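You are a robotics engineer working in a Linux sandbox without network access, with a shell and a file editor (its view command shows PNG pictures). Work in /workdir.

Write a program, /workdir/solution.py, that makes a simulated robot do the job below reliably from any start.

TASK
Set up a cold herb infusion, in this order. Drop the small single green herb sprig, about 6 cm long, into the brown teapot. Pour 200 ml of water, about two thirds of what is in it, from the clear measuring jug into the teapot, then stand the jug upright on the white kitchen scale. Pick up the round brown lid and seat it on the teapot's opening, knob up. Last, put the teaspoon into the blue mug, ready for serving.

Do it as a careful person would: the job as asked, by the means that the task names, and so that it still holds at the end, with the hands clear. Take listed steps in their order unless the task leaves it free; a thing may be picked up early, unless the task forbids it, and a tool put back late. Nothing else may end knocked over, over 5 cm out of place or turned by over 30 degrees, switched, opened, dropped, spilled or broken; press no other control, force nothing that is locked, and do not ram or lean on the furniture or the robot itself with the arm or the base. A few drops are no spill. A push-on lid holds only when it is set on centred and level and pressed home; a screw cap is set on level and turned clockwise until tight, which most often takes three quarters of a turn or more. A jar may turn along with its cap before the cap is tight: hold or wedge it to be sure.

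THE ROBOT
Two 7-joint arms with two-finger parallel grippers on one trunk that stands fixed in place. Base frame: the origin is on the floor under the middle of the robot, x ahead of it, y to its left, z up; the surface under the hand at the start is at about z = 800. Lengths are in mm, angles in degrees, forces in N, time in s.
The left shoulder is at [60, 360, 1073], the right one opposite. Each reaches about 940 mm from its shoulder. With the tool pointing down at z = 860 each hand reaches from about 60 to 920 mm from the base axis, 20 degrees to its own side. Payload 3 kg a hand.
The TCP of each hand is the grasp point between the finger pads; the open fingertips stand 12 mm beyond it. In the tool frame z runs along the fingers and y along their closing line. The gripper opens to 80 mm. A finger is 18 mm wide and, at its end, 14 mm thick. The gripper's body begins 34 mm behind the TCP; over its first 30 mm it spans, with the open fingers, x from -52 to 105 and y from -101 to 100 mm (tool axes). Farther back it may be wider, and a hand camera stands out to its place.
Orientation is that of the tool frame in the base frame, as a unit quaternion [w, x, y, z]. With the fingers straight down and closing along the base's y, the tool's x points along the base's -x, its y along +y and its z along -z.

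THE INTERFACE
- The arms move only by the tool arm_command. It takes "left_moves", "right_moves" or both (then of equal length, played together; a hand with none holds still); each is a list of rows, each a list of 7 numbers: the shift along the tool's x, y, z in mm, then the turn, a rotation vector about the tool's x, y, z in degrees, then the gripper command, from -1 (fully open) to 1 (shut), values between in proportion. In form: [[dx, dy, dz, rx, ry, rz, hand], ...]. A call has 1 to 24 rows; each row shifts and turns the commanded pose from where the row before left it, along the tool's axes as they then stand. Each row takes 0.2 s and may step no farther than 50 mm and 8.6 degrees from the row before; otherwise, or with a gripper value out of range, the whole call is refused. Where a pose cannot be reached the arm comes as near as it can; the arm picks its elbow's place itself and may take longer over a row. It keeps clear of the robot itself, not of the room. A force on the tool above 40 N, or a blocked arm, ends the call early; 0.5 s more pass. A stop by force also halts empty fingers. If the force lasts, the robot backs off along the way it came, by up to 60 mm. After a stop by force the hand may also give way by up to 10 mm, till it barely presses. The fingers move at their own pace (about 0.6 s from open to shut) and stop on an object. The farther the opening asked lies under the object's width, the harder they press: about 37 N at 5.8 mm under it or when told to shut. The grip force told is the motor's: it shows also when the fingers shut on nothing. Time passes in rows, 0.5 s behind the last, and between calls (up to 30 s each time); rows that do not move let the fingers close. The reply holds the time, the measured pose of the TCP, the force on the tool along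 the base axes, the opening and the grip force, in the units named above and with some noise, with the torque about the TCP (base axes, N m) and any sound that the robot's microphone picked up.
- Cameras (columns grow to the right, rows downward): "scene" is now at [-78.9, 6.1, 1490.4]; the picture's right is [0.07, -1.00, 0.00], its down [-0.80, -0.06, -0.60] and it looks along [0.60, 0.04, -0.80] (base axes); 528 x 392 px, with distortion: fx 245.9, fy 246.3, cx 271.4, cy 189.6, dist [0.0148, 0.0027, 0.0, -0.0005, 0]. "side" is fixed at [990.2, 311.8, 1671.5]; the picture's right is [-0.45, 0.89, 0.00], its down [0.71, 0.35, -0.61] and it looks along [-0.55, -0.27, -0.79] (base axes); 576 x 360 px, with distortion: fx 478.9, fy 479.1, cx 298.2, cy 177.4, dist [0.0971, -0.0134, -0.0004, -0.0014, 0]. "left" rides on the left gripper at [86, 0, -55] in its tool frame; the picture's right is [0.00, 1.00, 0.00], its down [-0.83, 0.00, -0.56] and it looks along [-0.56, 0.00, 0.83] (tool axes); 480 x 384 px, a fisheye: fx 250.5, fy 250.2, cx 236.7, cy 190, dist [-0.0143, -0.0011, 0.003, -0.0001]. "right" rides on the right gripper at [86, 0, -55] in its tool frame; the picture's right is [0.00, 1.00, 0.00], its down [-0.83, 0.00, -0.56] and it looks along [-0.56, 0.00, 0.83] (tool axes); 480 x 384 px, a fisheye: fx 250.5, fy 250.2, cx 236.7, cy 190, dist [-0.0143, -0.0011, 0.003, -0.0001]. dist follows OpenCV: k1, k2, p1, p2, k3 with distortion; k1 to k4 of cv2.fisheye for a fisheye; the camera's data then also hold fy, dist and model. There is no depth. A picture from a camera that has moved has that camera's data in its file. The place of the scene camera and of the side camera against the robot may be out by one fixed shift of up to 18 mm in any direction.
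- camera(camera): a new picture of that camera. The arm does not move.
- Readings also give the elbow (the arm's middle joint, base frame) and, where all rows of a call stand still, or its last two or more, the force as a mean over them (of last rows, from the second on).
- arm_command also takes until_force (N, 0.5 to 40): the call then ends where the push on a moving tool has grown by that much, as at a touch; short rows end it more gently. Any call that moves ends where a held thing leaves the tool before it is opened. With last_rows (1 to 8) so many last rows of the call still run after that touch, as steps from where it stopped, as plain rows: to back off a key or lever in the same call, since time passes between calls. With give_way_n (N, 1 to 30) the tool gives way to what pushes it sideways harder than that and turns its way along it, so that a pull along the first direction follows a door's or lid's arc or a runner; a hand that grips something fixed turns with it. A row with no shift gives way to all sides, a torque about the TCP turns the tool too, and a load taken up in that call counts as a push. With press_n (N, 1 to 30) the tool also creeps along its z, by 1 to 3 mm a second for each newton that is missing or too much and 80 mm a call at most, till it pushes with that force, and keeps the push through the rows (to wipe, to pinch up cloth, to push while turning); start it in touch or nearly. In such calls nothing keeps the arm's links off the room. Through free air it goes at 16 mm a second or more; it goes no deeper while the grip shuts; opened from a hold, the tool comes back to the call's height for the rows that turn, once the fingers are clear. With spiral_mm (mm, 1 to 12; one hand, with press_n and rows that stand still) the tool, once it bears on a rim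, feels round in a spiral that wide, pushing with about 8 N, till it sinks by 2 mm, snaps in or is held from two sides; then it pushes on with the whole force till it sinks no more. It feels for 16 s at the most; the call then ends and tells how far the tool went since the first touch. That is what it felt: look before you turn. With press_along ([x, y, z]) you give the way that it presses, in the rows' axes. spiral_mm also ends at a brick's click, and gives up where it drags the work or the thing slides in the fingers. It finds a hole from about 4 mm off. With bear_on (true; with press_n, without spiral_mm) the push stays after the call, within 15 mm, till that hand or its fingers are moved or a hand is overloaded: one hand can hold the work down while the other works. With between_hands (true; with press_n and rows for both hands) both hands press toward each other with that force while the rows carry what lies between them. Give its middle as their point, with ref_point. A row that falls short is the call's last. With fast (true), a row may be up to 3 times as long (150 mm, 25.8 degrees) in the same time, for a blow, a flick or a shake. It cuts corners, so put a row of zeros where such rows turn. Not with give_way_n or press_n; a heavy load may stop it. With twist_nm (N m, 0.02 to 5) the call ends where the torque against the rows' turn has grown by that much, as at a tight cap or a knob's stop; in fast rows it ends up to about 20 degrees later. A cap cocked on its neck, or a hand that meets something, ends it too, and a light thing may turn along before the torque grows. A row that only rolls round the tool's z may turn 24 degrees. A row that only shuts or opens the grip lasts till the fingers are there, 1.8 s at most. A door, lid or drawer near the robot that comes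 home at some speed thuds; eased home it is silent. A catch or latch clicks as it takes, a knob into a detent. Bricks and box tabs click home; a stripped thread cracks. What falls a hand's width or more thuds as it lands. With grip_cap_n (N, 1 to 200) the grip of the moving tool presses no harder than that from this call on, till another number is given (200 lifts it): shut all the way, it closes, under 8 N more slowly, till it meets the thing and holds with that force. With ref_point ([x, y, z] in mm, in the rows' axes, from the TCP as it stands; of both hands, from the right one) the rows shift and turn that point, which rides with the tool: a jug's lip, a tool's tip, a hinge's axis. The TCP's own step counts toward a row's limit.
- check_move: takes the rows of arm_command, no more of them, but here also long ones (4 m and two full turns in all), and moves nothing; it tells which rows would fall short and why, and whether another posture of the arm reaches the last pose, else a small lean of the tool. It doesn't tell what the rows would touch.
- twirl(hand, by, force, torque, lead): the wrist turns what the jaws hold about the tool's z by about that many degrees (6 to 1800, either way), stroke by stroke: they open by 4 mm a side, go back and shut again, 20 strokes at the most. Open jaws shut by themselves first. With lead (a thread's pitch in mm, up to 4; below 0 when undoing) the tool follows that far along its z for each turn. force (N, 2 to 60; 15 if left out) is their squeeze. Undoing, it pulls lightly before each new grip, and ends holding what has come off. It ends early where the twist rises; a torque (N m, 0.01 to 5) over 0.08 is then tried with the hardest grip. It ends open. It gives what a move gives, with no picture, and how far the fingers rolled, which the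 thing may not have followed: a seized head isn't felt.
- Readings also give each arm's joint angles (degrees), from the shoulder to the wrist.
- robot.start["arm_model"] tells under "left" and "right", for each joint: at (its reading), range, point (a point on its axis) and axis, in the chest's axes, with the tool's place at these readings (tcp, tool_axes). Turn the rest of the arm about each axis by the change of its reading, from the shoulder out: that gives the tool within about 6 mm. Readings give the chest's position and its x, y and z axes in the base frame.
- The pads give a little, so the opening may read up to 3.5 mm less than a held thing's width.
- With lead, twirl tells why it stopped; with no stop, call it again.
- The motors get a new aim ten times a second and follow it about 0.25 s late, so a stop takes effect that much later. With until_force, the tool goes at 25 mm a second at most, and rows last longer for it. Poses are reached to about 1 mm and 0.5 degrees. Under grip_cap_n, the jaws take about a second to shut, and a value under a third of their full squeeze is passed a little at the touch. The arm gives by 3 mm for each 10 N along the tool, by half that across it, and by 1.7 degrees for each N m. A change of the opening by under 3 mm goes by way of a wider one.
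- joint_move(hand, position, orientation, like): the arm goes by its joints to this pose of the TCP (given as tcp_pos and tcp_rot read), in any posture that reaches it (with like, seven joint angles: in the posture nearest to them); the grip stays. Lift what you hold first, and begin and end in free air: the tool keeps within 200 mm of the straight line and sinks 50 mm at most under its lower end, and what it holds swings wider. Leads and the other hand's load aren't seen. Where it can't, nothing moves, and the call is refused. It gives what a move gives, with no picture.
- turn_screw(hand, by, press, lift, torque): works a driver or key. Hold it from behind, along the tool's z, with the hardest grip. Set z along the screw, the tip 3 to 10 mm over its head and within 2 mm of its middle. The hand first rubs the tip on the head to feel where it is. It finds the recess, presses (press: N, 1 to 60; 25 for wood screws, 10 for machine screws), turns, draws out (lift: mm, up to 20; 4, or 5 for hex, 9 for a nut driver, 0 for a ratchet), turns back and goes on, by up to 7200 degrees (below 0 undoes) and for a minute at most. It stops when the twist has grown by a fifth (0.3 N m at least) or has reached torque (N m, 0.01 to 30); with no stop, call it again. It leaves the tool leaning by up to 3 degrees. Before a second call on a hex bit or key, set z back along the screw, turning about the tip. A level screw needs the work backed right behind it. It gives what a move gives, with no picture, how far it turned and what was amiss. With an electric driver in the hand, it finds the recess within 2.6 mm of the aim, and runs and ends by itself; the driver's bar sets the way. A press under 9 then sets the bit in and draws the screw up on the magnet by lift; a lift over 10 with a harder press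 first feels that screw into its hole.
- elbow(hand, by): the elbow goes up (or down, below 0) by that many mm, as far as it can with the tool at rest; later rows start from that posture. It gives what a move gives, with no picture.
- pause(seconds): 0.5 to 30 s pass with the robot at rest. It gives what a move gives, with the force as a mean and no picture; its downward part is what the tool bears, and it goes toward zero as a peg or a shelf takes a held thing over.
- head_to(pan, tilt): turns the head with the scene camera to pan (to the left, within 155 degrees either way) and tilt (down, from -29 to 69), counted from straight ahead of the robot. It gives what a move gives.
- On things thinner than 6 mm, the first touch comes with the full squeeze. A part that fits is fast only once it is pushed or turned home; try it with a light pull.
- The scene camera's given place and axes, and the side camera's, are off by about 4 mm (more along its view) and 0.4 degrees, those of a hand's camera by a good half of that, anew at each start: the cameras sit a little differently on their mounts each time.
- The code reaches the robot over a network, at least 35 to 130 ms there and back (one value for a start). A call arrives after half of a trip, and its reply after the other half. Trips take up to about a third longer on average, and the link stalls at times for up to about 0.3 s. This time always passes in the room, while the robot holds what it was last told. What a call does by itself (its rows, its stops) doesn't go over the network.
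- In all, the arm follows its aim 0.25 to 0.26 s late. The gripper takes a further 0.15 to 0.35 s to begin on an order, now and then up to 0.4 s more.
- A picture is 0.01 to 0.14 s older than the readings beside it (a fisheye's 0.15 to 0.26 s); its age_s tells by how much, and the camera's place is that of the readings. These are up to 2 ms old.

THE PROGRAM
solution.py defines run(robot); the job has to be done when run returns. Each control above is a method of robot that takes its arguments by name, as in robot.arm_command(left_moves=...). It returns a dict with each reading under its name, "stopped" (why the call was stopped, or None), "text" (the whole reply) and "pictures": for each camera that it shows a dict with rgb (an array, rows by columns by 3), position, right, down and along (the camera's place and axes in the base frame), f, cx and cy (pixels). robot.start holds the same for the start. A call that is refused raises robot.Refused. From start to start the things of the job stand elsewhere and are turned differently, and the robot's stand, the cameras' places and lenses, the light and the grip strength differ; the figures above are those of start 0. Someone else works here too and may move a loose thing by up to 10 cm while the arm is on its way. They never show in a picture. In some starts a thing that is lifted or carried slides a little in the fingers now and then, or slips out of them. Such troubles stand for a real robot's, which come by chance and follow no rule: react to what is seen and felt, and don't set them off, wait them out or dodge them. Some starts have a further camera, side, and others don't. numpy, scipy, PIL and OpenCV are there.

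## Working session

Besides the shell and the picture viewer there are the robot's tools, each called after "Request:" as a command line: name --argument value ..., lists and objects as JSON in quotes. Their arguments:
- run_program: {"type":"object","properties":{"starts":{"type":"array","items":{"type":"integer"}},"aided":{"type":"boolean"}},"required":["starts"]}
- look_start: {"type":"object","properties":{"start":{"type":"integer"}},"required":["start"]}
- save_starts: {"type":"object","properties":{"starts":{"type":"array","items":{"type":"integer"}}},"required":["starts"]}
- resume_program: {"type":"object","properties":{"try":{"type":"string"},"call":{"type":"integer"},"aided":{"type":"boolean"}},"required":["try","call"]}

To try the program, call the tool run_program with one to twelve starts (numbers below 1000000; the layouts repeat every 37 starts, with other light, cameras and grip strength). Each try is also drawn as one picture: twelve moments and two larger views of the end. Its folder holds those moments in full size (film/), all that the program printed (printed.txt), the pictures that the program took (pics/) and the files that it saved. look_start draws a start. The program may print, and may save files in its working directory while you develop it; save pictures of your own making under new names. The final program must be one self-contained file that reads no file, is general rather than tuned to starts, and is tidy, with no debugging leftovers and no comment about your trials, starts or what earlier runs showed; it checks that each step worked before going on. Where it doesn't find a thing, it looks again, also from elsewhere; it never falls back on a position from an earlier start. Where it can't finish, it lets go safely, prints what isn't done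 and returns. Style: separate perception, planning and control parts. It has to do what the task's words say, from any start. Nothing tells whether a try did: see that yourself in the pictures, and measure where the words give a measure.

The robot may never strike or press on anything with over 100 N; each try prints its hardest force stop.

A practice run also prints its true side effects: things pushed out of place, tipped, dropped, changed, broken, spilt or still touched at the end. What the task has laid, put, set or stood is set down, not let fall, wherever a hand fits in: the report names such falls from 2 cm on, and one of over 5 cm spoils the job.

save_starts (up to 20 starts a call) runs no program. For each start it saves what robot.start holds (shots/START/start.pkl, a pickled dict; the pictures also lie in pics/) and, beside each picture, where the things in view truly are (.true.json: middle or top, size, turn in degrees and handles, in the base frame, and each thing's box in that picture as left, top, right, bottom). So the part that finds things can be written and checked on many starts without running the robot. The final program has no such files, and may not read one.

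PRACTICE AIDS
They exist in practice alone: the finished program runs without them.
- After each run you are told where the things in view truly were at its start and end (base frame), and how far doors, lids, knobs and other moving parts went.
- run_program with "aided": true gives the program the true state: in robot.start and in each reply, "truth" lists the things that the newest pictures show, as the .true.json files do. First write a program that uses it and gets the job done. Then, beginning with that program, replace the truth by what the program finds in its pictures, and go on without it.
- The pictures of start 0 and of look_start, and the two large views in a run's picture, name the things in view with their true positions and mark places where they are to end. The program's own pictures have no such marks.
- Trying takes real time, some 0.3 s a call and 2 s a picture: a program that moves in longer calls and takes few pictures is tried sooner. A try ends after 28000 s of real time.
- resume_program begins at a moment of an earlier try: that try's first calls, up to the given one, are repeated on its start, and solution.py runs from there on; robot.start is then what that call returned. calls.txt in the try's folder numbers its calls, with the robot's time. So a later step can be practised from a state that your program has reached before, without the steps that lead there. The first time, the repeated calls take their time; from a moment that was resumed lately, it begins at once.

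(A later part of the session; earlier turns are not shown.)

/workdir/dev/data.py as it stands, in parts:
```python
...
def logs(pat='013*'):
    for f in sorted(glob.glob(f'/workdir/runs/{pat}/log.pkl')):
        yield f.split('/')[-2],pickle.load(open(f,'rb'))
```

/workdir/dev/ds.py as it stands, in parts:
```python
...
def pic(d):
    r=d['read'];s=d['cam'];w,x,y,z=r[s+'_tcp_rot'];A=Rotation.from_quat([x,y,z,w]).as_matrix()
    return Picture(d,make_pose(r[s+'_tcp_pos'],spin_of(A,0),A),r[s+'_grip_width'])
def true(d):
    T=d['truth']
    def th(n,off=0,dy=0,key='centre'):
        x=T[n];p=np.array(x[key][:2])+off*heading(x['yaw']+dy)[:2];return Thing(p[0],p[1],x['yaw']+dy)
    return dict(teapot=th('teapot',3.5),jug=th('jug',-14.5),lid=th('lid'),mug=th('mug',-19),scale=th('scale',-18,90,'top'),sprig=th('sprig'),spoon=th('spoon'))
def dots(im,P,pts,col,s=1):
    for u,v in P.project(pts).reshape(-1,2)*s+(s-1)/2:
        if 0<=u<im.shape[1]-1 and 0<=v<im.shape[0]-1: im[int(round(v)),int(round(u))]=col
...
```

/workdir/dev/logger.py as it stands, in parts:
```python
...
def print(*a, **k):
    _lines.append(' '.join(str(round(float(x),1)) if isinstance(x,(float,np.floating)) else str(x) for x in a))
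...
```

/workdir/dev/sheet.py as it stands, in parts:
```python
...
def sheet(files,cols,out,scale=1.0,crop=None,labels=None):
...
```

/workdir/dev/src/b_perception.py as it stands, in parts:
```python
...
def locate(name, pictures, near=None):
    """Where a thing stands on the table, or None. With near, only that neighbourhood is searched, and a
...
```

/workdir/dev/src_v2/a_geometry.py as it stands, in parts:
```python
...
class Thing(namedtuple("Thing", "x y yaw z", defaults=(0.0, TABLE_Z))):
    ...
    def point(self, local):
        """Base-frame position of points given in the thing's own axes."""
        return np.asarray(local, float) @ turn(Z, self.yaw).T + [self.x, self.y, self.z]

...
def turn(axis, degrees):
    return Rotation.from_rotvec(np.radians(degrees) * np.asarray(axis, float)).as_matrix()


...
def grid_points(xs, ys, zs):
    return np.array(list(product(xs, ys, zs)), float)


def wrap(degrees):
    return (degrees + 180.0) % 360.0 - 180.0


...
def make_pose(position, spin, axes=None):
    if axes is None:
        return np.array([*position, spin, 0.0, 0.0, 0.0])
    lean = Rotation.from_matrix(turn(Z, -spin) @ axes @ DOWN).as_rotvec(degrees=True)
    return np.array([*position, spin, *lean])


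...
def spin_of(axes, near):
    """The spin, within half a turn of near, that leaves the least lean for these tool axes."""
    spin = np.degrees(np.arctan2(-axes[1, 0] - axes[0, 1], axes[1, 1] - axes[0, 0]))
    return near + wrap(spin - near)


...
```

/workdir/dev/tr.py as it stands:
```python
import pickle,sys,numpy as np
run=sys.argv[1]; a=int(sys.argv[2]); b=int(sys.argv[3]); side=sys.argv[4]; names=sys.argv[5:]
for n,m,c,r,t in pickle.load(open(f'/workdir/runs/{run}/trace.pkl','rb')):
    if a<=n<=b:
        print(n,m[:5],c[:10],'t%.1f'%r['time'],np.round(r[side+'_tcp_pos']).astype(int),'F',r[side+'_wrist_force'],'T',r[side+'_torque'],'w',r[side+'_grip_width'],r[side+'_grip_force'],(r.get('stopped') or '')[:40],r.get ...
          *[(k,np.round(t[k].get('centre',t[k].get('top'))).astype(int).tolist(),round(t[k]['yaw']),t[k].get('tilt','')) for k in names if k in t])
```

View /workdir/dev/v.png

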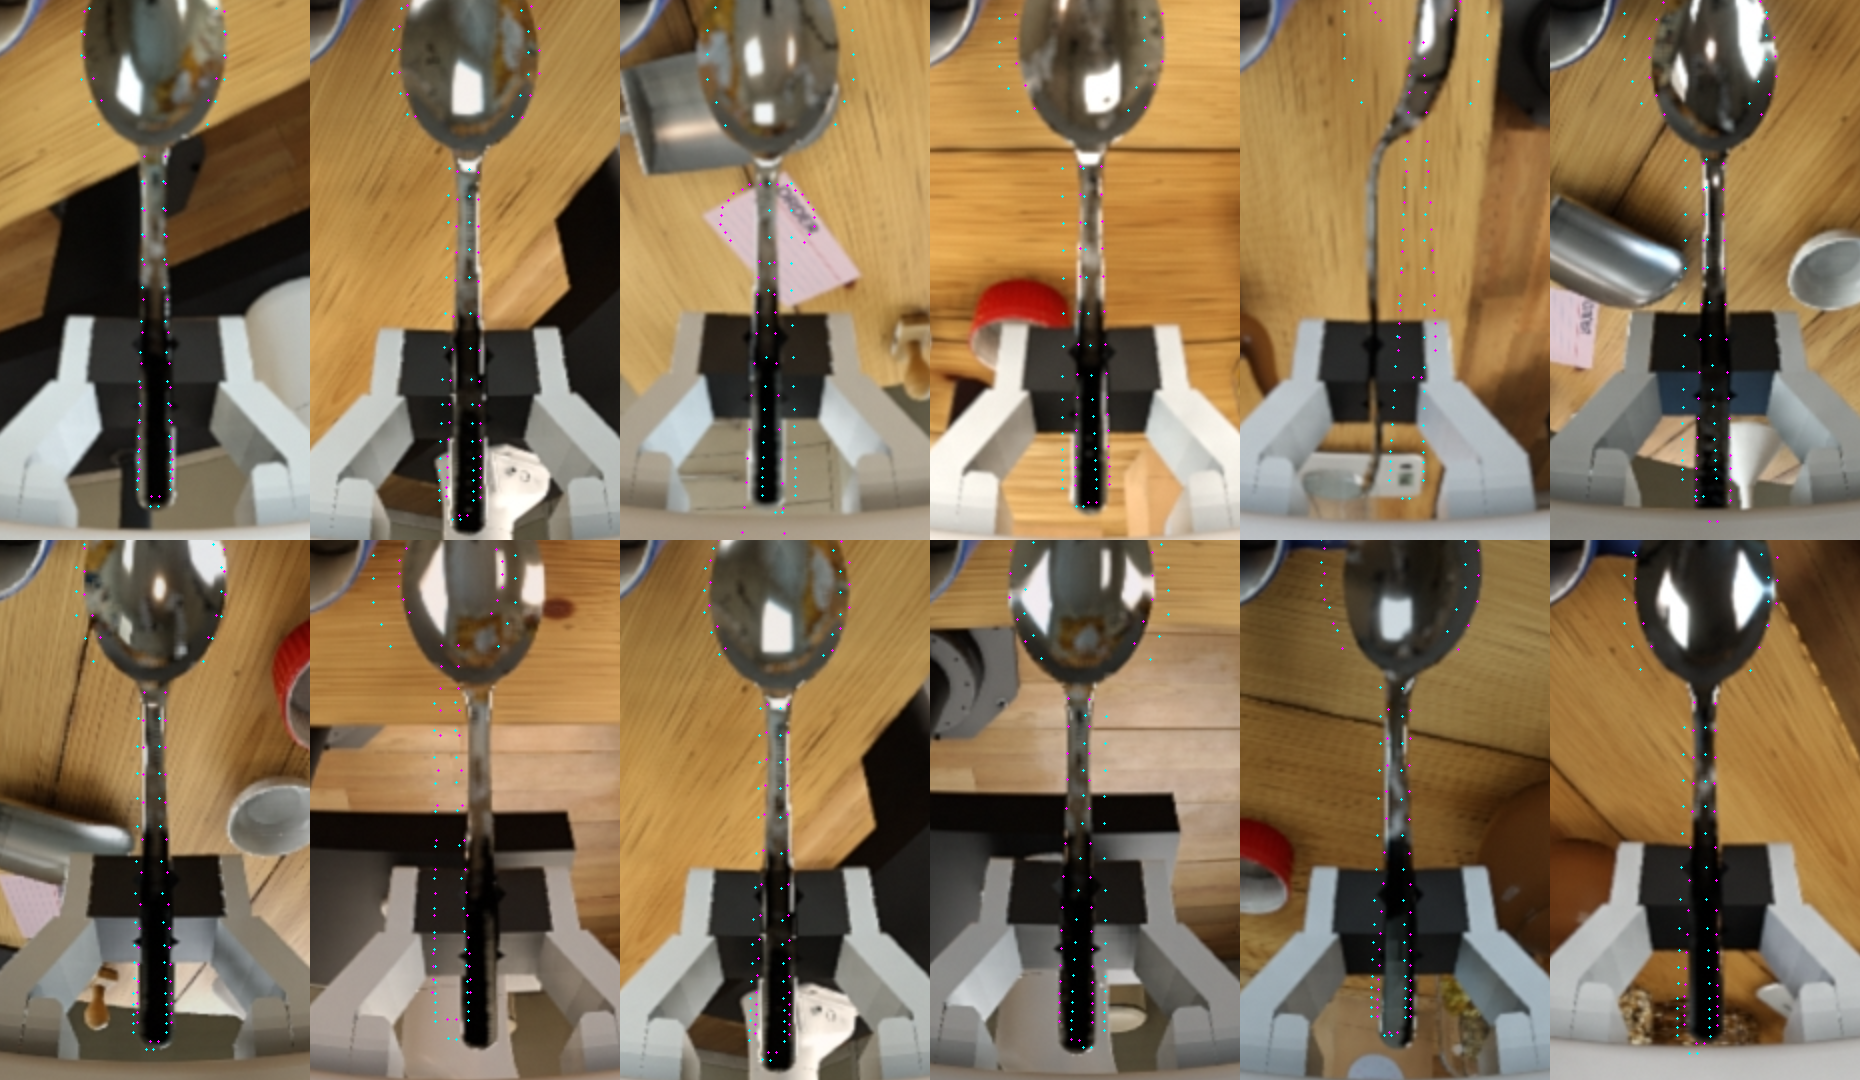

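```bash
cd /workdir/dev; t(){ python3 tr.py "$@" | grep -v "pause\|joint" | sed 's/arm_c play//; s/stopped in row//' | cut -c1-175; }; t 019_start16 36 40 left sprig;  t 019_start16 76 83 left sprig; python3 - <<'E'
exec(open('ds.py').read())
ims=[]
for run,L in logs('019_start16'):
    for d in L:
        if d['tags'][1].endswith(':sprig'):
            P=pic(d); T=true(d)['sprig']; t=locate('sprig',[P],T); print(d['call'],d['tags'][1],np.round(T),np.round(t))
            im=d['rgb'].copy(); dots(im,P,t.point(grid_points(range(-30,31,3),(0,),(6,))),(255,0,255)); ims.append(im)
    print(d['truth']['sprig'])
sheet(ims[:4],4,'v.png')
E
grep -h "grasp sprig\|missed the sprig" ../runs/01[789]*/out.txt | awk '{printf "%s ", $4=="missed"?"MISS":$4}'
```

```text
36  t77.0 [450  38 835] F [-1.0, -0.1, 0.7] T [0.04, 0.01, 0.0] w 76.1 0.0   ('sprig', [450, 34, 806], 92, 3)
37  t81.6 [448  39 816] F [0.2, 1.1, -1.3] T [-0.03, -0.01, -0.01] w 76.1 0.1   ('sprig', [450, 34, 806], 92, 3)
38  t83.5 [450  39 823] F [1.0, 4.0, 15.5] T [0.01, 0.01, 0.02] w 0.3 22.0   ('sprig', [449, 24, 806], 100, 3)
39  t85.8 [450  39 823] F [0.1, -0.8, -0.2] T [0.0, -0.01, 0.03] w 76.1 0.1   ('sprig', [448, 19, 806], 100, 3)
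40  t88.9 [449  39 996] F [0.4, 0.7, 0.2] T [-0.02, 0.02, 0.03] w 76.1 0.0   ('sprig', [448, 19, 806], 100, 3)
76  t134.7 [ 500  420 1158] F [-0.1, 1.2, 0.3] T [-0.01, -0.07, -0.03] w 79.9 0.1   ('sprig', [448, 19, 806], 100, 3)
79  t138.4 [ 500  419 1158] F [-0.1, -0.3, -0.4] T [-0.03, 0.0, 0.02] w 79.9 0.0   ('sprig', [448, 19, 806], 100, 3)
80  t157.4 [ 449   -9 1015] F [-0.1, 0.3, 0.2] T [-0.02, -0.01, 0.0] w 54.1 0.1   ('sprig', [448, 19, 806], 100, 3)
83  t161.8 [451  19 978] F [0.3, 0.5, 1.4] T [0.05, -0.01, 0.02] w 54.1 0.1   ('sprig', [448, 19, 806], 100, 3)
31 follow:sprig [450.  34.  92. 800.] [451.  38.  93. 800.]
35 pick:sprig [450.  34.  92. 800.] [451.  37.  91. 800.]
82 follow:sprig [448.  19. 100. 800.] [450.  21. 102. 800.]
86 pick:sprig [448.  19. 100. 800.] [450.  23. 102. 800.]
133 follow:sprig [440.  22. 138. 800.] [439.  27. 140. 800.]
137 pick:sprig [440.  22. 138. 800.] [440.  26. 141. 800.]
{'name': 'marjoram sprig', 'centre': [652.0, -49.0, 814.0], 'size': [61.0, 29.0, 11.0], 'yaw': 148.0, 'tilt': 3, 'foot_top_z': [806.0, 821.0]}
27.3 26.9 28.0 26.6 26.8 MISS 26.5 26.9 27.5 27.1 MISS 27.0 27.7 27.1 MISS MISS 27.4 26.7 27.1 27.7 27.4 26.8 26.8 27.5 
```

View /workdir/dev/v.png

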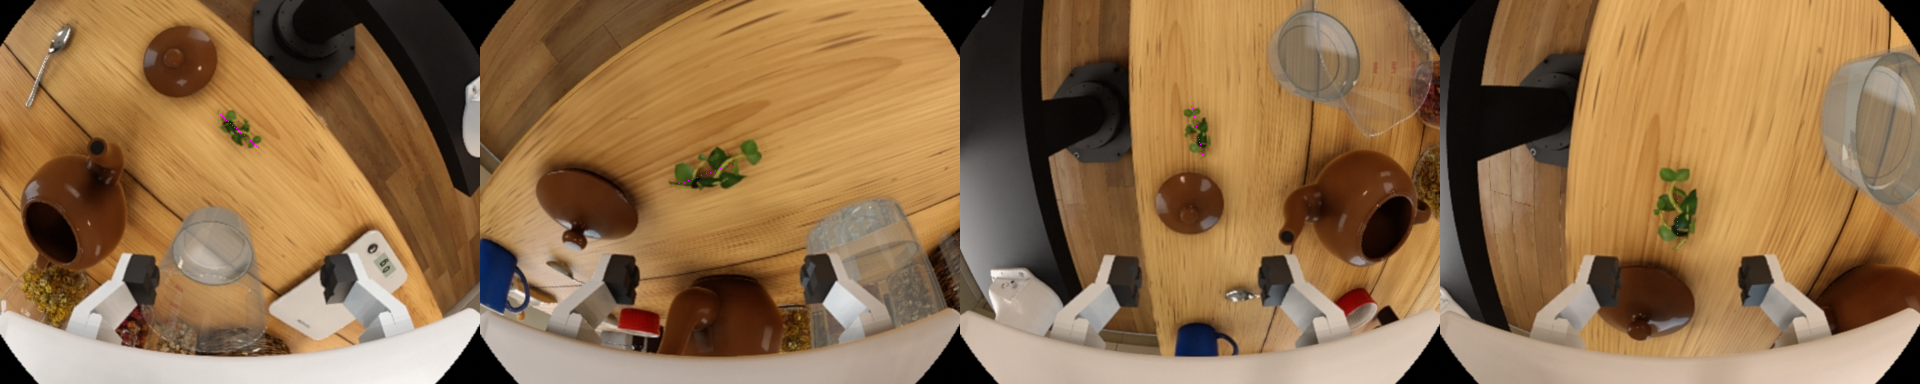

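```bash
cd /workdir/dev; cat > s2.py <<'E'
import pickle,glob,sys,numpy as np
exec(open('src/a_geometry.py').read())
name=sys.argv[2]
for f in sorted(glob.glob('../runs/%s/trace.pkl'%sys.argv[1])):
    T=pickle.load(open(f,'rb'))
    for (n0,m0,c0,r0,t0),(n,m,c,r,t) in zip(T,T[1:]):
        for s in('left','right'):
            if r0[s+'_grip_force']<5 and r[s+'_grip_force']>10 and r0[s+'_tcp_pos'][2]<825 and name in t0 and (np.hypot(*(np.array(t0[name]['centre'][:2])-r0[s+'_tcp_pos'][:2]))<(110 if name=='sprig' else 80)):
                w,x,y,z=r0[s+'_tcp_rot'];A=Rotation.from_quat([x,y,z,w]).as_matrix(); sp=spin_of(A,0); p=make_pose(r0[s+'_tcp_pos'],sp,A)
                tip=p[:3]+8*A[:,2]; rel=turn(Z,-t0[name]['yaw'])@(tip-t0[name]['centre'])
                print(f[8:-10],n,'open%.0f skew%.0f pitch%.0f'%(r0[s+'_grip_width'],wrap(2*(sp-t0[name]['yaw']))/2,p[5]),'rel',rel[:2].round().astype(int),'z%.1f>%.1f'%(p[2],r[s+'_tcp_pos'][2]),'w',r[s+'_grip_width'],'Fz',r[s+'_wrist_force'][2])
E
python3 s2.py '01[789]*' sprig
```

```text
017_start29 38 open54 skew1 pitch-0 rel [ 2 -3] z813.7>813.3 w 27.3 Fz 0.4
017_start3 38 open54 skew1 pitch0 rel [ 1 -2] z813.2>813.3 w 26.9 Fz 0.4
018_start1 38 open54 skew-12 pitch-0 rel [4 3] z813.3>813.7 w 28.0 Fz -0.2
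018_start12 39 open54 skew2 pitch30 rel [4 1] z817.2>817.2 w 26.6 Fz 0.5
018_start17 38 open54 skew4 pitch0 rel [ 4 -2] z812.8>813.0 w 26.8 Fz 0.0
018_start24 38 open54 skew1 pitch15 rel [ 3 -3] z817.9>824.3 w 0.1 Fz 4.1
018_start24 86 open54 skew0 pitch15 rel [ 2 -4] z816.3>816.3 w 26.5 Fz 0.1
018_start28 38 open76 skew49 pitch0 rel [0 2] z813.3>813.4 w 26.9 Fz 0.0
018_start29 38 open54 skew1 pitch-0 rel [ 2 -2] z812.6>812.6 w 27.5 Fz 0.8
018_start8 38 open54 skew2 pitch-0 rel [5 0] z813.8>813.9 w 27.1 Fz 1.0
018_start9 38 open76 skew29 pitch15 rel [36 36] z816.8>816.8 w 0.0 Fz 0.1
018_start9 86 open54 skew1 pitch-0 rel [ 2 -3] z813.7>813.7 w 27.0 Fz -0.3
019_start1 38 open54 skew-12 pitch0 rel [4 2] z814.0>814.3 w 27.7 Fz -0.3
019_start12 39 open54 skew3 pitch30 rel [3 1] z817.8>817.8 w 27.1 Fz -0.5
019_start16 38 open76 skew61 pitch-15 rel [4 0] z816.5>823.1 w 0.3 Fz 15.5
019_start16 89 open54 skew2 pitch15 rel [ 4 -3] z817.2>822.3 w 0.1 Fz 10.8
019_start16 140 open54 skew16 pitch15 rel [ 2 -2] z816.4>816.6 w 27.4 Fz -0.1
019_start19 38 open54 skew-1 pitch-0 rel [ 6 -3] z813.1>813.1 w 26.7 Fz 0.7
019_start26 82 open76 skew-41 pitch15 rel [1 1] z815.5>815.6 w 27.1 Fz 0.2
019_start28 38 open76 skew-41 pitch30 rel [ 3 -2] z816.7>816.7 w 27.7 Fz -0.1
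019_start29 38 open54 skew1 pitch0 rel [ 3 -2] z813.3>813.4 w 27.4 Fz 0.1
019_start31 38 open54 skew2 pitch-0 rel [ 6 -2] z813.5>813.6 w 26.8 Fz 0.1
019_start32 38 open54 skew4 pitch-0 rel [6 1] z814.5>814.5 w 26.8 Fz -0.3
019_start35 38 open54 skew8 pitch0 rel [2 0] z813.5>813.6 w 27.5 Fz 0.8
```

```bash
cd /workdir/dev; wc -l src/*.py; cat src/a_geometry.py
```

```text
  133 src/a_geometry.py
  507 src/b_perception.py
  411 src/c_planning.py
  538 src/d_control.py
 1589 total
"""Sets up a cold herb infusion: sprig, water, lid, spoon.

The file has four parts: geometry (poses and the shapes of the things), perception (finding the
things in the hand cameras' pictures), planning (grasps and paths that are in reach and clear) and
control (moving the arms and checking each step). Lengths are in mm, angles in degrees.
"""
from collections import namedtuple
from itertools import product

import cv2
import numpy as np
from scipy import ndimage
from scipy.spatial.transform import Rotation

# ======================================================================================
# Geometry
# ======================================================================================

TABLE_Z = 800.0
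X, Y, Z = np.eye(3)
DOWN = np.diag([-1.0, 1.0, -1.0])       # tool axes with the fingers pointing straight down
HAND_CAMERA = np.array([86.0, 0.0, -55.0])
FINGERTIP = 12.0

# Shapes of the things; heights count from the surface that they stand on.
POT_HEIGHT, POT_MOUTH = 119.0, 39.0
JUG_HEIGHT, JUG_RIM, JUG_FOOT, JUG_WALL_SLOPE = 145.0, 58.5, 48.0, 4.0
JUG_WATER_LEVEL = 43.0
JUG_LIP = np.array([-72.0, 0.0, 142.0])  # jug axes: x towards the handle, z up
LID_RADIUS, LID_EDGE_HEIGHT, LID_HEIGHT = 42.5, 12.0, 40.0
LID_SEAT_HEIGHT = 109.5                  # of the lid's underside when it sits on the teapot
MUG_HEIGHT, MUG_RADIUS, MUG_FLOOR = 95.0, 39.0, 6.0
SCALE_HEIGHT = 18.0
PAN_MIDDLE, DISPLAY_MIDDLE = (22.0, 0.0, SCALE_HEIGHT), (-84.0, 0.0, SCALE_HEIGHT)
SPOON_TIP = 70.0                         # from the spoon's middle to either end
# Along the spoon: distance from its middle, half width and height.
SPOON_PROFILE = np.array([(-68, 2.5, 2.5), (-62, 4.3, 2), (-50, 4, 2), (-30, 3.3, 5), (0, 2.2, 10), (20, 2, 13),
                          (25, 5, 12), (31, 10.5, 11), (40, 14, 10), (50, 14.3, 9), (60, 11.5, 8), (67, 6.5, 7),
                          (70, 1, 6.5)])

# Each thing as upright cylinders: (offset along its yaw, offset across, radius, height).
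BULK = {
    "teapot": [(0, 0, 70, 85), (0, 0, 60, 108), (0, 0, 47, 119), (-78, 0, 18, 70),
               (-100, 0, 14, 100), (-119, 0, 11, 119), (80, 0, 11, 102), (98, 0, 11, 102),
               (113, 0, 11, 92)],
    "jug": [(0, 0, 60, 145), (-58, 0, 15, 145), (70, 0, 13, 139), (88, 0, 14, 136)],
    "lid": [(0, 0, 43, 22), (0, 0, 11, 40)],
    "mug": [(0, 0, 39, 95), (48, 0, 10, 88), (66, 0, 11, 82)],
    "scale": [(a, b, 52, 19) for a in (-65, 0, 65) for b in (-40, 40)],
    "sprig": [(-15, 0, 16, 12), (15, 0, 16, 12)],
    "spoon": [(a, 0, 9, 14) for a in range(-64, 30, 15)] + [(38, 0, 16, 12), (55, 0, 16, 12)],
}


class Thing(namedtuple("Thing", "x y yaw z", defaults=(0.0, TABLE_Z))):
    """Where a thing stands. The yaw points to the handle (teapot, jug, mug), to the bowl (spoon),
    along the stem (sprig) or away from the display (scale)."""

    def point(self, local):
        """Base-frame position of points given in the thing's own axes."""
        return np.asarray(local, float) @ turn(Z, self.yaw).T + [self.x, self.y, self.z]

    def distance_to(self, other):
        return float(np.hypot(self.x - other.x, self.y - other.y))


# How a hand holds a thing: the tool's place and axes in the thing's own axes.
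Hold = namedtuple("Hold", "place axes")


def turn(axis, degrees):
    return Rotation.from_rotvec(np.radians(degrees) * np.asarray(axis, float)).as_matrix()


def heading(degrees):
    """Horizontal unit vector(s) at the given azimuth."""
    angle = np.radians(degrees)
    return np.stack([np.cos(angle), np.sin(angle), np.zeros_like(angle)], -1)


def grid_points(xs, ys, zs):
    return np.array(list(product(xs, ys, zs)), float)


def wrap(degrees):
    return (degrees + 180.0) % 360.0 - 180.0


# A pose is a vector of 7: the TCP's position, a spin about the vertical that is not wrapped (so that
# a path knows which way round the wrist goes) and a lean from straight down as a rotation vector.
# Poses are interpolated linearly.

def make_pose(position, spin, axes=None):
    if axes is None:
        return np.array([*position, spin, 0.0, 0.0, 0.0])
    lean = Rotation.from_matrix(turn(Z, -spin) @ axes @ DOWN).as_rotvec(degrees=True)
    return np.array([*position, spin, *lean])


def tool_axes(poses):
    flat = np.reshape(poses, (-1, 7))
    rotation = (Rotation.from_euler("z", flat[:, 3:4], degrees=True)
                * Rotation.from_rotvec(flat[:, 4:], degrees=True))
    return (rotation.as_matrix() @ DOWN).reshape(*np.shape(poses)[:-1], 3, 3)


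def spin_of(axes, near):
    """The spin, within half a turn of near, that leaves the least lean for these tool axes."""
    spin = np.degrees(np.arctan2(-axes[1, 0] - axes[0, 1], axes[1, 1] - axes[0, 0]))
    return near + wrap(spin - near)


def shifted(pose, shift):
    return pose + np.r_[shift, np.zeros(4)]


def at_height(pose, z):
    return shifted(pose, (z - pose[2]) * Z)


def subdivide(paths, step, turn_step):
    """Poses along paths (..., keys, 7) at most step and turn_step apart, without the first key."""
    parts = []
    for k in range(paths.shape[-2] - 1):
        start = paths[..., k:k + 1, :]
        change = paths[..., k + 1:k + 2, :] - start
        shift = np.linalg.norm(change[..., :3], axis=-1).max()
        swing = (np.abs(change[..., 3]) + np.linalg.norm(change[..., 4:], axis=-1)).max()
        count = int(max(1, np.ceil(shift / step), np.ceil(swing / turn_step)))
        parts.append(start + change * (np.arange(1, count + 1) / count)[:, None])
    return np.concatenate(parts, axis=-2)
```

```bash
cd /workdir/dev; cat src/d_control.py | head -420
```

```text
# ======================================================================================
# Control
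# ======================================================================================

# Places of the TCP for looking at the whole table: x, y to the arm's own side, and the tool's lean.
SURVEY_Z, STEREO_BASE = TABLE_Z + 360, 60.0
SURVEYS = (((490, 290, 16), (680, 170, 0)), ((470, 130, 16), (660, 340, 8)))
HOME, PARKING = (500, 420, 16), (430, 640, 16)
ATTEMPTS = 8
GRIP_WIDTHS = {"sprig": (2.0, 50.0), "jug": (2.0, 7.0), "lid": (15.0, 23.0), "spoon": (3.0, 33.0)}
EMPTY_WIDTH = 0.8


class Setback(Exception):
    """A step did not go as planned, and may be tried again."""


class GiveUp(Exception):
    """The job cannot be finished."""


def required(plan, trouble):
    if plan is None:
        raise Setback(trouble)
    return plan


# What a hand holds, the pose and the width with which it took it up, and the opening that frees it.
Load = namedtuple("Load", "name rest width opening")


class Arm:
    """One arm with its gripper and camera. aim is the pose that it was last told to take, and anchor the
    best guess at the robot's own commanded pose, from which the next rows count."""

    def __init__(self, robot, side):
        self.robot, self.side = robot, side
        self.reading = start = robot.start
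        self.chain = Chain(start["arm_model"][side], np.array(start["chest position"]), np.array(start["chest axes"]))
        self.aim = np.zeros(7)
        self.aim = self.anchor = self.measured()
        self.asked_opening = self.opening
        self.load = None
        self.home = self.high_pose(*HOME)
        self.home_joints = self.chain.follow(self.joints, subdivide(np.array([[self.aim, self.home]]), 30, 10))[2][0]

    @property
    def joints(self):
        return np.array(self.reading[self.side + "_joint angles"])

    @property
    def opening(self):
        return self.reading[self.side + "_grip_width"]

    def measured(self):
        w, x, y, z = self.reading[self.side + "_tcp_rot"]
        axes = Rotation.from_quat([x, y, z, w]).as_matrix()
        return make_pose(self.reading[self.side + "_tcp_pos"], spin_of(axes, self.aim[3]), axes)

    def high_pose(self, x, y, lean):
        return make_pose((x, y if self.side == "left" else -y, SURVEY_Z), 0, turn(Y, lean) @ DOWN)

    def play(self, poses, **options):
        """Sends the poses as rows. Returns why the robot stopped early, or None."""
        grip = np.clip(1 - self.asked_opening / 40, -1, 1)
        path = np.vstack([self.anchor, poses])
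        for first in range(0, len(poses), 24):
            part = path[first:first + 25]
            axes = tool_axes(part)
            back = axes[:-1].swapaxes(1, 2)
            shifts = (back @ np.diff(part[:, :3], axis=0)[..., None])[..., 0]
            turns = Rotation.from_matrix(back @ axes[1:]).as_rotvec(degrees=True)
            rows = np.column_stack([shifts, turns, np.full(len(shifts), grip)])
            self.reading = self.robot.arm_command(**{self.side + "_moves": rows.tolist()}, **options)
            self.aim = part[len(part) // 2]
            stopped = self.reading["stopped"] or self.falls_short(part[-1])
            if stopped:
                self.aim = self.anchor = self.measured()
                return stopped
        self.aim = path[-1]
        self.anchor = (self.aim + self.measured()) / 2
        return None

    def falls_short(self, pose):
        """Says so if the arm is not at the pose, even after a moment to catch up."""
        for _ in range(3):
            if np.linalg.norm(self.measured()[:3] - pose[:3]) < 8:
                return None
            self.reading = self.robot.pause(seconds=0.5)
        return "it falls short of its pose"

    def path(self, keys, step, turn_step):
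        return subdivide(np.array([self.anchor, *keys]), step, turn_step)

    def check_load(self):
        if self.load and self.opening < EMPTY_WIDTH:
            name, self.load = self.load.name, None
            raise Setback(f"the {name} is no longer in the hand")

    def grip_change(self):
        """The change of the opening since last asked. A thing that shifts between the pads changes it."""
        before, self.load = self.load.width, self.load._replace(width=self.opening)
        return abs(self.opening - before)

    def move(self, *keys, step=40.0, turn_step=8.0, **options):
        """Goes through the key poses, and checks that it got there with what it holds."""
        stopped = self.play(self.path(keys, step, turn_step), **options)
        self.check_load()
        if stopped:
            raise Setback(f"the {self.side} arm stopped ({stopped})")

    def lower(self, pose):
        """A slow move that gives up at any touch."""
        self.move(pose, step=5, until_force=6)

    def touch(self, pose, force=4.0, step=2.0):
        """Creeps towards the pose until the hand feels a touch. Tells whether it did."""
        stopped = self.play(self.path([pose], step, 2), until_force=force)
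        self.check_load()
        return stopped is not None

    def preset(self, opening):
        """Lets the fingers go to this opening during the next move."""
        self.asked_opening = opening

    def grasp(self, name):
        """Shuts the fingers, and checks that they hold something of the right width."""
        rest, opening = self.aim, self.asked_opening
        self.preset(0)
        self.play([self.anchor] * 3)
        width, (least, most) = self.opening, GRIP_WIDTHS[name]
        if not least <= width <= most:
            self.release(opening)
            raise Setback(f"the fingers missed the {name}: they shut to {width} mm")
        self.load = Load(name, rest, width, opening)

    def release(self, opening):
        self.load = None
        self.preset(opening)
        self.play([self.anchor] * 3)

    def set_down(self, rest):
        """Carries the load to where rest has it on the table, lowers it until it touches and lets go."""
        high = max(self.aim[2], rest[2] + 45)
        if np.hypot(*(self.aim - rest)[:2]) > 15:
            high = max(high, CARRY_Z + PINCH_HEIGHT)
        self.move(at_height(self.aim, high), at_height(rest, high), shifted(rest, 45 * Z), step=18, turn_step=5)
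        self.touch(rest, step=2.5)
        self.release(self.load.opening)

    def wait(self, seconds):
        self.reading = self.robot.pause(seconds=seconds)
        self.check_load()

    def rise(self, z=TRAVEL_Z, step=25.0):
        if self.aim[2] < z:
            self.move(at_height(self.aim, z), step=step)

    def go_home(self):
        """Up out of the way and back to the first posture, which also clears any drift of the elbow."""
        if np.allclose(self.aim, self.home):
            return
        for z, step in ((TRAVEL_Z, 15), (TRAVEL_Z + 115, 35)):
            if self.aim[2] < z:
                self.play(self.path([at_height(self.aim, z)], step, 8))
        self.preset(80)
        x, y, z, w = Rotation.from_matrix(tool_axes(self.home)).as_quat()
        try:
            self.reading = self.robot.joint_move(hand=self.side, position=self.home[:3].tolist(),
                                                 orientation=[w, x, y, z], like=self.home_joints.tolist())
            self.aim = self.anchor = self.home
            if self.reading["stopped"]:
                self.aim = self.anchor = self.measured()
        except self.robot.Refused:
            self.play(self.path([self.home], 40, 8))

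    def picture(self):
        """A picture is a little older than its readings, so the arm first comes to rest."""
        self.wait(0.5)
        return Picture(self.robot.camera(camera=self.side)["pictures"][self.side], self.measured(), self.opening)


class Job:
    """The steps of the job, each with a check of its result."""

    def __init__(self, robot):
        self.left, self.right = self.arms = Arm(robot, "left"), Arm(robot, "right")
        self.things = {}        # where each thing stands, or stood before it was picked up
        self.clutter = None
        self.placed = set()     # what has been let go of at its goal, and what it rests on
        self.final_tilt, self.poured = FINAL_TILT, False

    # ---- Looking ---------------------------------------------------------------------

    def survey(self, *needed):
        """Finds the things and the clutter from above; looks from elsewhere if one is missing."""
        kept = {name: thing for name, thing in self.things.items() if name in self.placed}
        pictures = []
        for spots in SURVEYS:
            for arm in self.arms:
                arm.go_home()
            for arm in self.arms:
                for (x, y, lean), further in product(spots, (0, STEREO_BASE)):
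                    arm.move(arm.high_pose(x + further, y, lean))
                    pictures.append(arm.picture())
                arm.move(arm.home)
            found = {name: locate(name, pictures[::2]) for name in BULK if name not in self.placed}
            self.things = {**kept, **{name: thing for name, thing in found.items() if thing}}
            missing = [name for name in needed if name not in self.things]
            if not missing:
                self.clutter = Clutter(pictures, self.things)
                return
        raise GiveUp("cannot find the " + " or the ".join(missing))

    def sight(self, name, picture):
        return required(locate(name, [picture], self.things[name]), f"the {name} is no longer where it was")

    def confirm(self, name, picture):
        """Measures a thing once more, and checks that it has stayed in its place."""
        seen = self.sight(name, picture)
        moved, slant = seen.distance_to(self.things[name]), seen.distance_to(Thing(*picture.position[:2]))
        if moved > 10 + 0.05 * slant:       # a slanting view is less exact
            raise Setback(f"the {name} is {moved:.0f} mm from where it was")
        return seen

    def spin_for(self, arm, name, lookout, near, unlike=None):
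        spin = plan_spin(arm, self.obstacles(), lambda spin: [lookout(self.things[name], spin)], near, unlike)
        return required(spin, f"there is no room to look at the {name}")

    def follow(self, arm, name, lookout, **pace):
        """Goes to the lookout pose for a thing and measures it, again if it was not where expected."""
        for _ in range(4):
            before = self.things[name]
            arm.move(lookout(before), **pace)
            self.things[name] = self.sight(name, arm.picture())
            if self.things[name].distance_to(before) < 12:
                return self.things[name]
        raise Setback(f"the {name} does not stay in one place")

    def inspect(self, arm, name, lookout, judge, near=None):
        """Judges a result at a thing from a lookout, and from a second side if the first does not show it."""
        thing, spin = self.things[name], None
        for _ in range(2):
            spin = self.spin_for(arm, name, lookout, arm.aim[3] if near is None else near, unlike=spin)
            arm.preset(70)
            arm.move(lookout(thing, spin))
            picture = arm.picture()
            seen = thing if name in self.placed else locate(name, [picture], thing)
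            verdict = seen and judge(picture, seen)
            if verdict:
                return verdict
        return False

    def obstacles(self, *without):
        return Obstacles(self.things, self.clutter, [*without, *(arm.load.name for arm in self.arms if arm.load)])

    def working_arm(self):
        return max(self.arms, key=lambda arm: np.abs(arm.aim - arm.home).sum())

    # ---- Picking up and putting back -------------------------------------------------

    def pick(self, name, planner, arms):
        """Grasps a thing that lies on the table, looking again at each stage on the way to it."""
        def plan(candidates):
            grasp = required(planner(candidates, self.obstacles(name), self.things[name]), f"there is no room to grasp the {name}")
            grasp.arm.preset(grasp.opening)
            return grasp

        grasp = plan(arms)
        arm = grasp.arm
        spin = plan_spin(arm, self.obstacles(name), near=grasp.pose[3],
                         path=lambda spin: [table_lookout(self.things[name], spin), *from_above(grasp.pose)])
        required(spin, f"there is no room to look at the {name}")
        planned_for = self.follow(arm, name, lambda thing: table_lookout(thing, spin))
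        pose = plan([arm]).pose
        arm.move(*from_above(pose)[:-1])
        arm.lower(shifted(pose, 60 * Z))
        thing = self.confirm(name, arm.picture())
        pose = shifted(pose, thing.point((0, 0, 0)) - planned_for.point((0, 0, 0)))
        arm.lower(shifted(pose, 20 * Z))
        if arm.touch(pose, force=3, step=1):
            arm.move(shifted(arm.aim, 0.6 * Z))
        arm.grasp(name)
        back, pose = turn(Z, -thing.yaw), arm.measured()
        return arm, Hold(back @ (pose[:3] - thing.point((0, 0, 0))), back @ tool_axes(pose))

    def set_aside(self, arm, hold, body, next_grasp):
        """Sets what the hand holds down in a free place, where it can be grasped better."""
        arm.set_down(required(plan_rest(arm, self.obstacles(), hold, body, next_grasp), f"there is no free place for the {arm.load.name}"))

    def recover(self):
        """Puts back what the hands hold and takes them out of the way."""
        for arm in self.arms:
            for let_go in (lambda: arm.set_down(arm.load.rest), lambda: arm.set_down(at_height(arm.aim, arm.load.rest[2]))):
                try:
                    if arm.load:
                        let_go()
                except Setback as why:
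                    print(f"While putting a thing back: {why}.")
            if arm.load:
                arm.release(arm.load.opening)
            arm.go_home()

    def over_pot(self, arm, low_z, beyond):
        """Carries what the hand holds to the teapot and measures its mouth. Returns the hand's spin."""
        pot = self.things["teapot"]
        arm.rise(TRAVEL_Z + 15)
        spin = plan_spin(arm, self.obstacles("teapot"), near=arm.aim[3], path=lambda spin: [
            pot_lookout(pot, spin, beyond), make_pose((pot.x, pot.y, TRAVEL_Z), spin), make_pose((pot.x, pot.y, low_z), spin)])
        required(spin, "the teapot is out of reach")
        self.follow(arm, "teapot", lambda pot: pot_lookout(pot, spin, beyond), step=18)
        return spin

    # ---- The sprig -------------------------------------------------------------------

    def drop_sprig(self):
        self.survey("sprig", "teapot")
        arm, _ = self.pick("sprig", plan_sprig_grasp, self.arms)
        arm.move(shifted(arm.aim, 60 * Z), step=12)
        release_z = TABLE_Z + POT_HEIGHT - 2
        spin, pot = self.over_pot(arm, release_z, beyond=0), self.things["teapot"]
        arm.move(make_pose((pot.x, pot.y, release_z + 40), spin), step=25)
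        arm.lower(make_pose((pot.x, pot.y, release_z), spin))
        arm.release(40)
        self.placed.add("sprig")
        arm.move(shifted(arm.aim, 35 * Z), step=12)
        arm.rise()

    def sprig_is_done(self):
        if self.inspect(self.working_arm(), "teapot", pot_lookout, sprig_is_in):
            self.placed.add("sprig")
        elif "sprig" in self.placed:
            # It was let go inside the mouth, so it can only be out of sight in there unless it shows elsewhere.
            self.placed.remove("sprig")
            self.survey("teapot")
            if "sprig" not in self.things:
                self.placed.add("sprig")
        if "sprig" in self.placed:
            self.things.pop("sprig", None)
        return "sprig" in self.placed

    # ---- The water -------------------------------------------------------------------

    def take_jug(self, pinch):
        arm, jug = self.left, self.things["jug"]
        grasp = pinch.hold.grasp(jug, pinch.spin)
        arm.preset(PINCH_OPENING)
        arm.move(at_height(grasp, TRAVEL_Z + 60), shifted(grasp, 60 * Z))
        if "jug" not in self.placed:
            self.confirm("jug", arm.picture())
        arm.move(grasp, step=4, until_force=4)
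        arm.grasp("jug")
        arm.move(shifted(arm.aim, (CARRY_Z - jug.z) * Z), step=12)

    def find_pinch(self):
        """Measures the teapot and the jug closely and plans the pour. Looking at the jug from two opposite
        sides cancels the camera's error, which leaves room for the fingers beside the handle."""
        self.survey("jug", "teapot", "scale")
        self.right.move(self.right.high_pose(*PARKING))
        spin = self.spin_for(self.left, "teapot", pot_lookout, near=0)
        self.follow(self.left, "teapot", lambda pot: pot_lookout(pot, spin))
        self.left.move(make_pose((*self.things["jug"][:2], TRAVEL_Z + 80), spin))
        if "jug" not in self.placed:
            first = self.follow(self.left, "jug", lambda jug: jug_lookout(jug, -90))
            self.left.move(jug_lookout(first, 90))
            second = self.confirm("jug", self.left.picture())
            self.things["jug"] = Thing((first.x + second.x) / 2, (first.y + second.y) / 2, first.yaw + wrap(second.yaw - first.yaw) / 2)
        return plan_pour(self.left, self.obstacles("jug"), self.things["jug"], self.things["teapot"])

    def shift_jug(self):
        pinch = required(plan_shifting_pinch(self.left, self.obstacles("jug"), self.things["jug"]), "there is no room to grasp the jug")
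        self.take_jug(pinch)
        self.placed.discard("jug")
        self.set_aside(self.left, pinch.hold, JUG_BODY, JugHold(PINCH_BESIDE_HANDLE, 1).grasp)

    def pour(self, hold, yaw):
        """Tips the jug in stages, and only as long as it sits in the fingers as it did."""
        arm, pot = self.left, self.things["teapot"]
        arm.move(hold.lookout(pot, yaw), step=18, turn_step=6)
        picture = arm.picture()
        self.confirm("teapot", picture)
        if arm.grip_change() > 0.3 and jug_slide(picture, hold) > 15:
            raise Setback("the jug has slid down in the fingers")
        try:
            for tilts, turn_step in (((0,), 3), ((20, 40), 3), ((52,), 3), ((55, 62), 0.5), ((65, 68), 0.5), ((self.final_tilt,), 0.5)):
                if arm.grip_change() > 0.6:
                    raise Setback("the grip on the jug has changed")
                arm.move(*(hold.pouring(pot, yaw, tilt) for tilt in tilts), step=15, turn_step=turn_step)
            self.poured = True
            arm.wait(4)
        finally:
            # The way back is higher, in case the jug has slid down in the fingers.
            arm.move(arm.aim, *(shifted(hold.pouring(pot, yaw, tilt), 25 * (tilt < 50) * Z)
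                                for tilt in POUR_TILTS[::-1] if tilt < hold.tilt(arm.aim) - 1), step=15, turn_step=3)

    def stand_jug(self, hold):
        arm = self.left
        yaw = required(plan_jug_stand(arm, self.obstacles("scale"), hold, self.things["scale"]), "the scale is out of reach")
        scale = self.follow(arm, "scale", lambda scale: hold.upright(np.r_[scale.point(PAN_MIDDLE)[:2], CARRY_Z], yaw), step=18, turn_step=6)
        foot = scale.point(PAN_MIDDLE)
        stand = hold.upright(foot, yaw)
        arm.move(shifted(stand, 45 * Z), step=15)
        if not arm.touch(shifted(stand, -8 * Z), step=2.5):
            raise Setback("the jug met no scale")
        arm.release(PINCH_OPENING)
        self.things["jug"] = Thing(foot[0], foot[1], yaw, foot[2])
        self.placed |= {"jug", "scale"}
        arm.move(shifted(arm.aim, -50 * tool_axes(arm.aim)[:, 2]), step=15)
        arm.rise(TRAVEL_Z + 40)

    def pour_water(self):
        pinch = self.find_pinch()
        if pinch is None or pinch.clearance < 15:
            self.shift_jug()
            pinch = required(self.find_pinch(), "there is no way to pour from where the jug stands")
        self.take_jug(pinch)
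        if not self.poured:
            self.pour(pinch.hold, pinch.pour_yaw)
```

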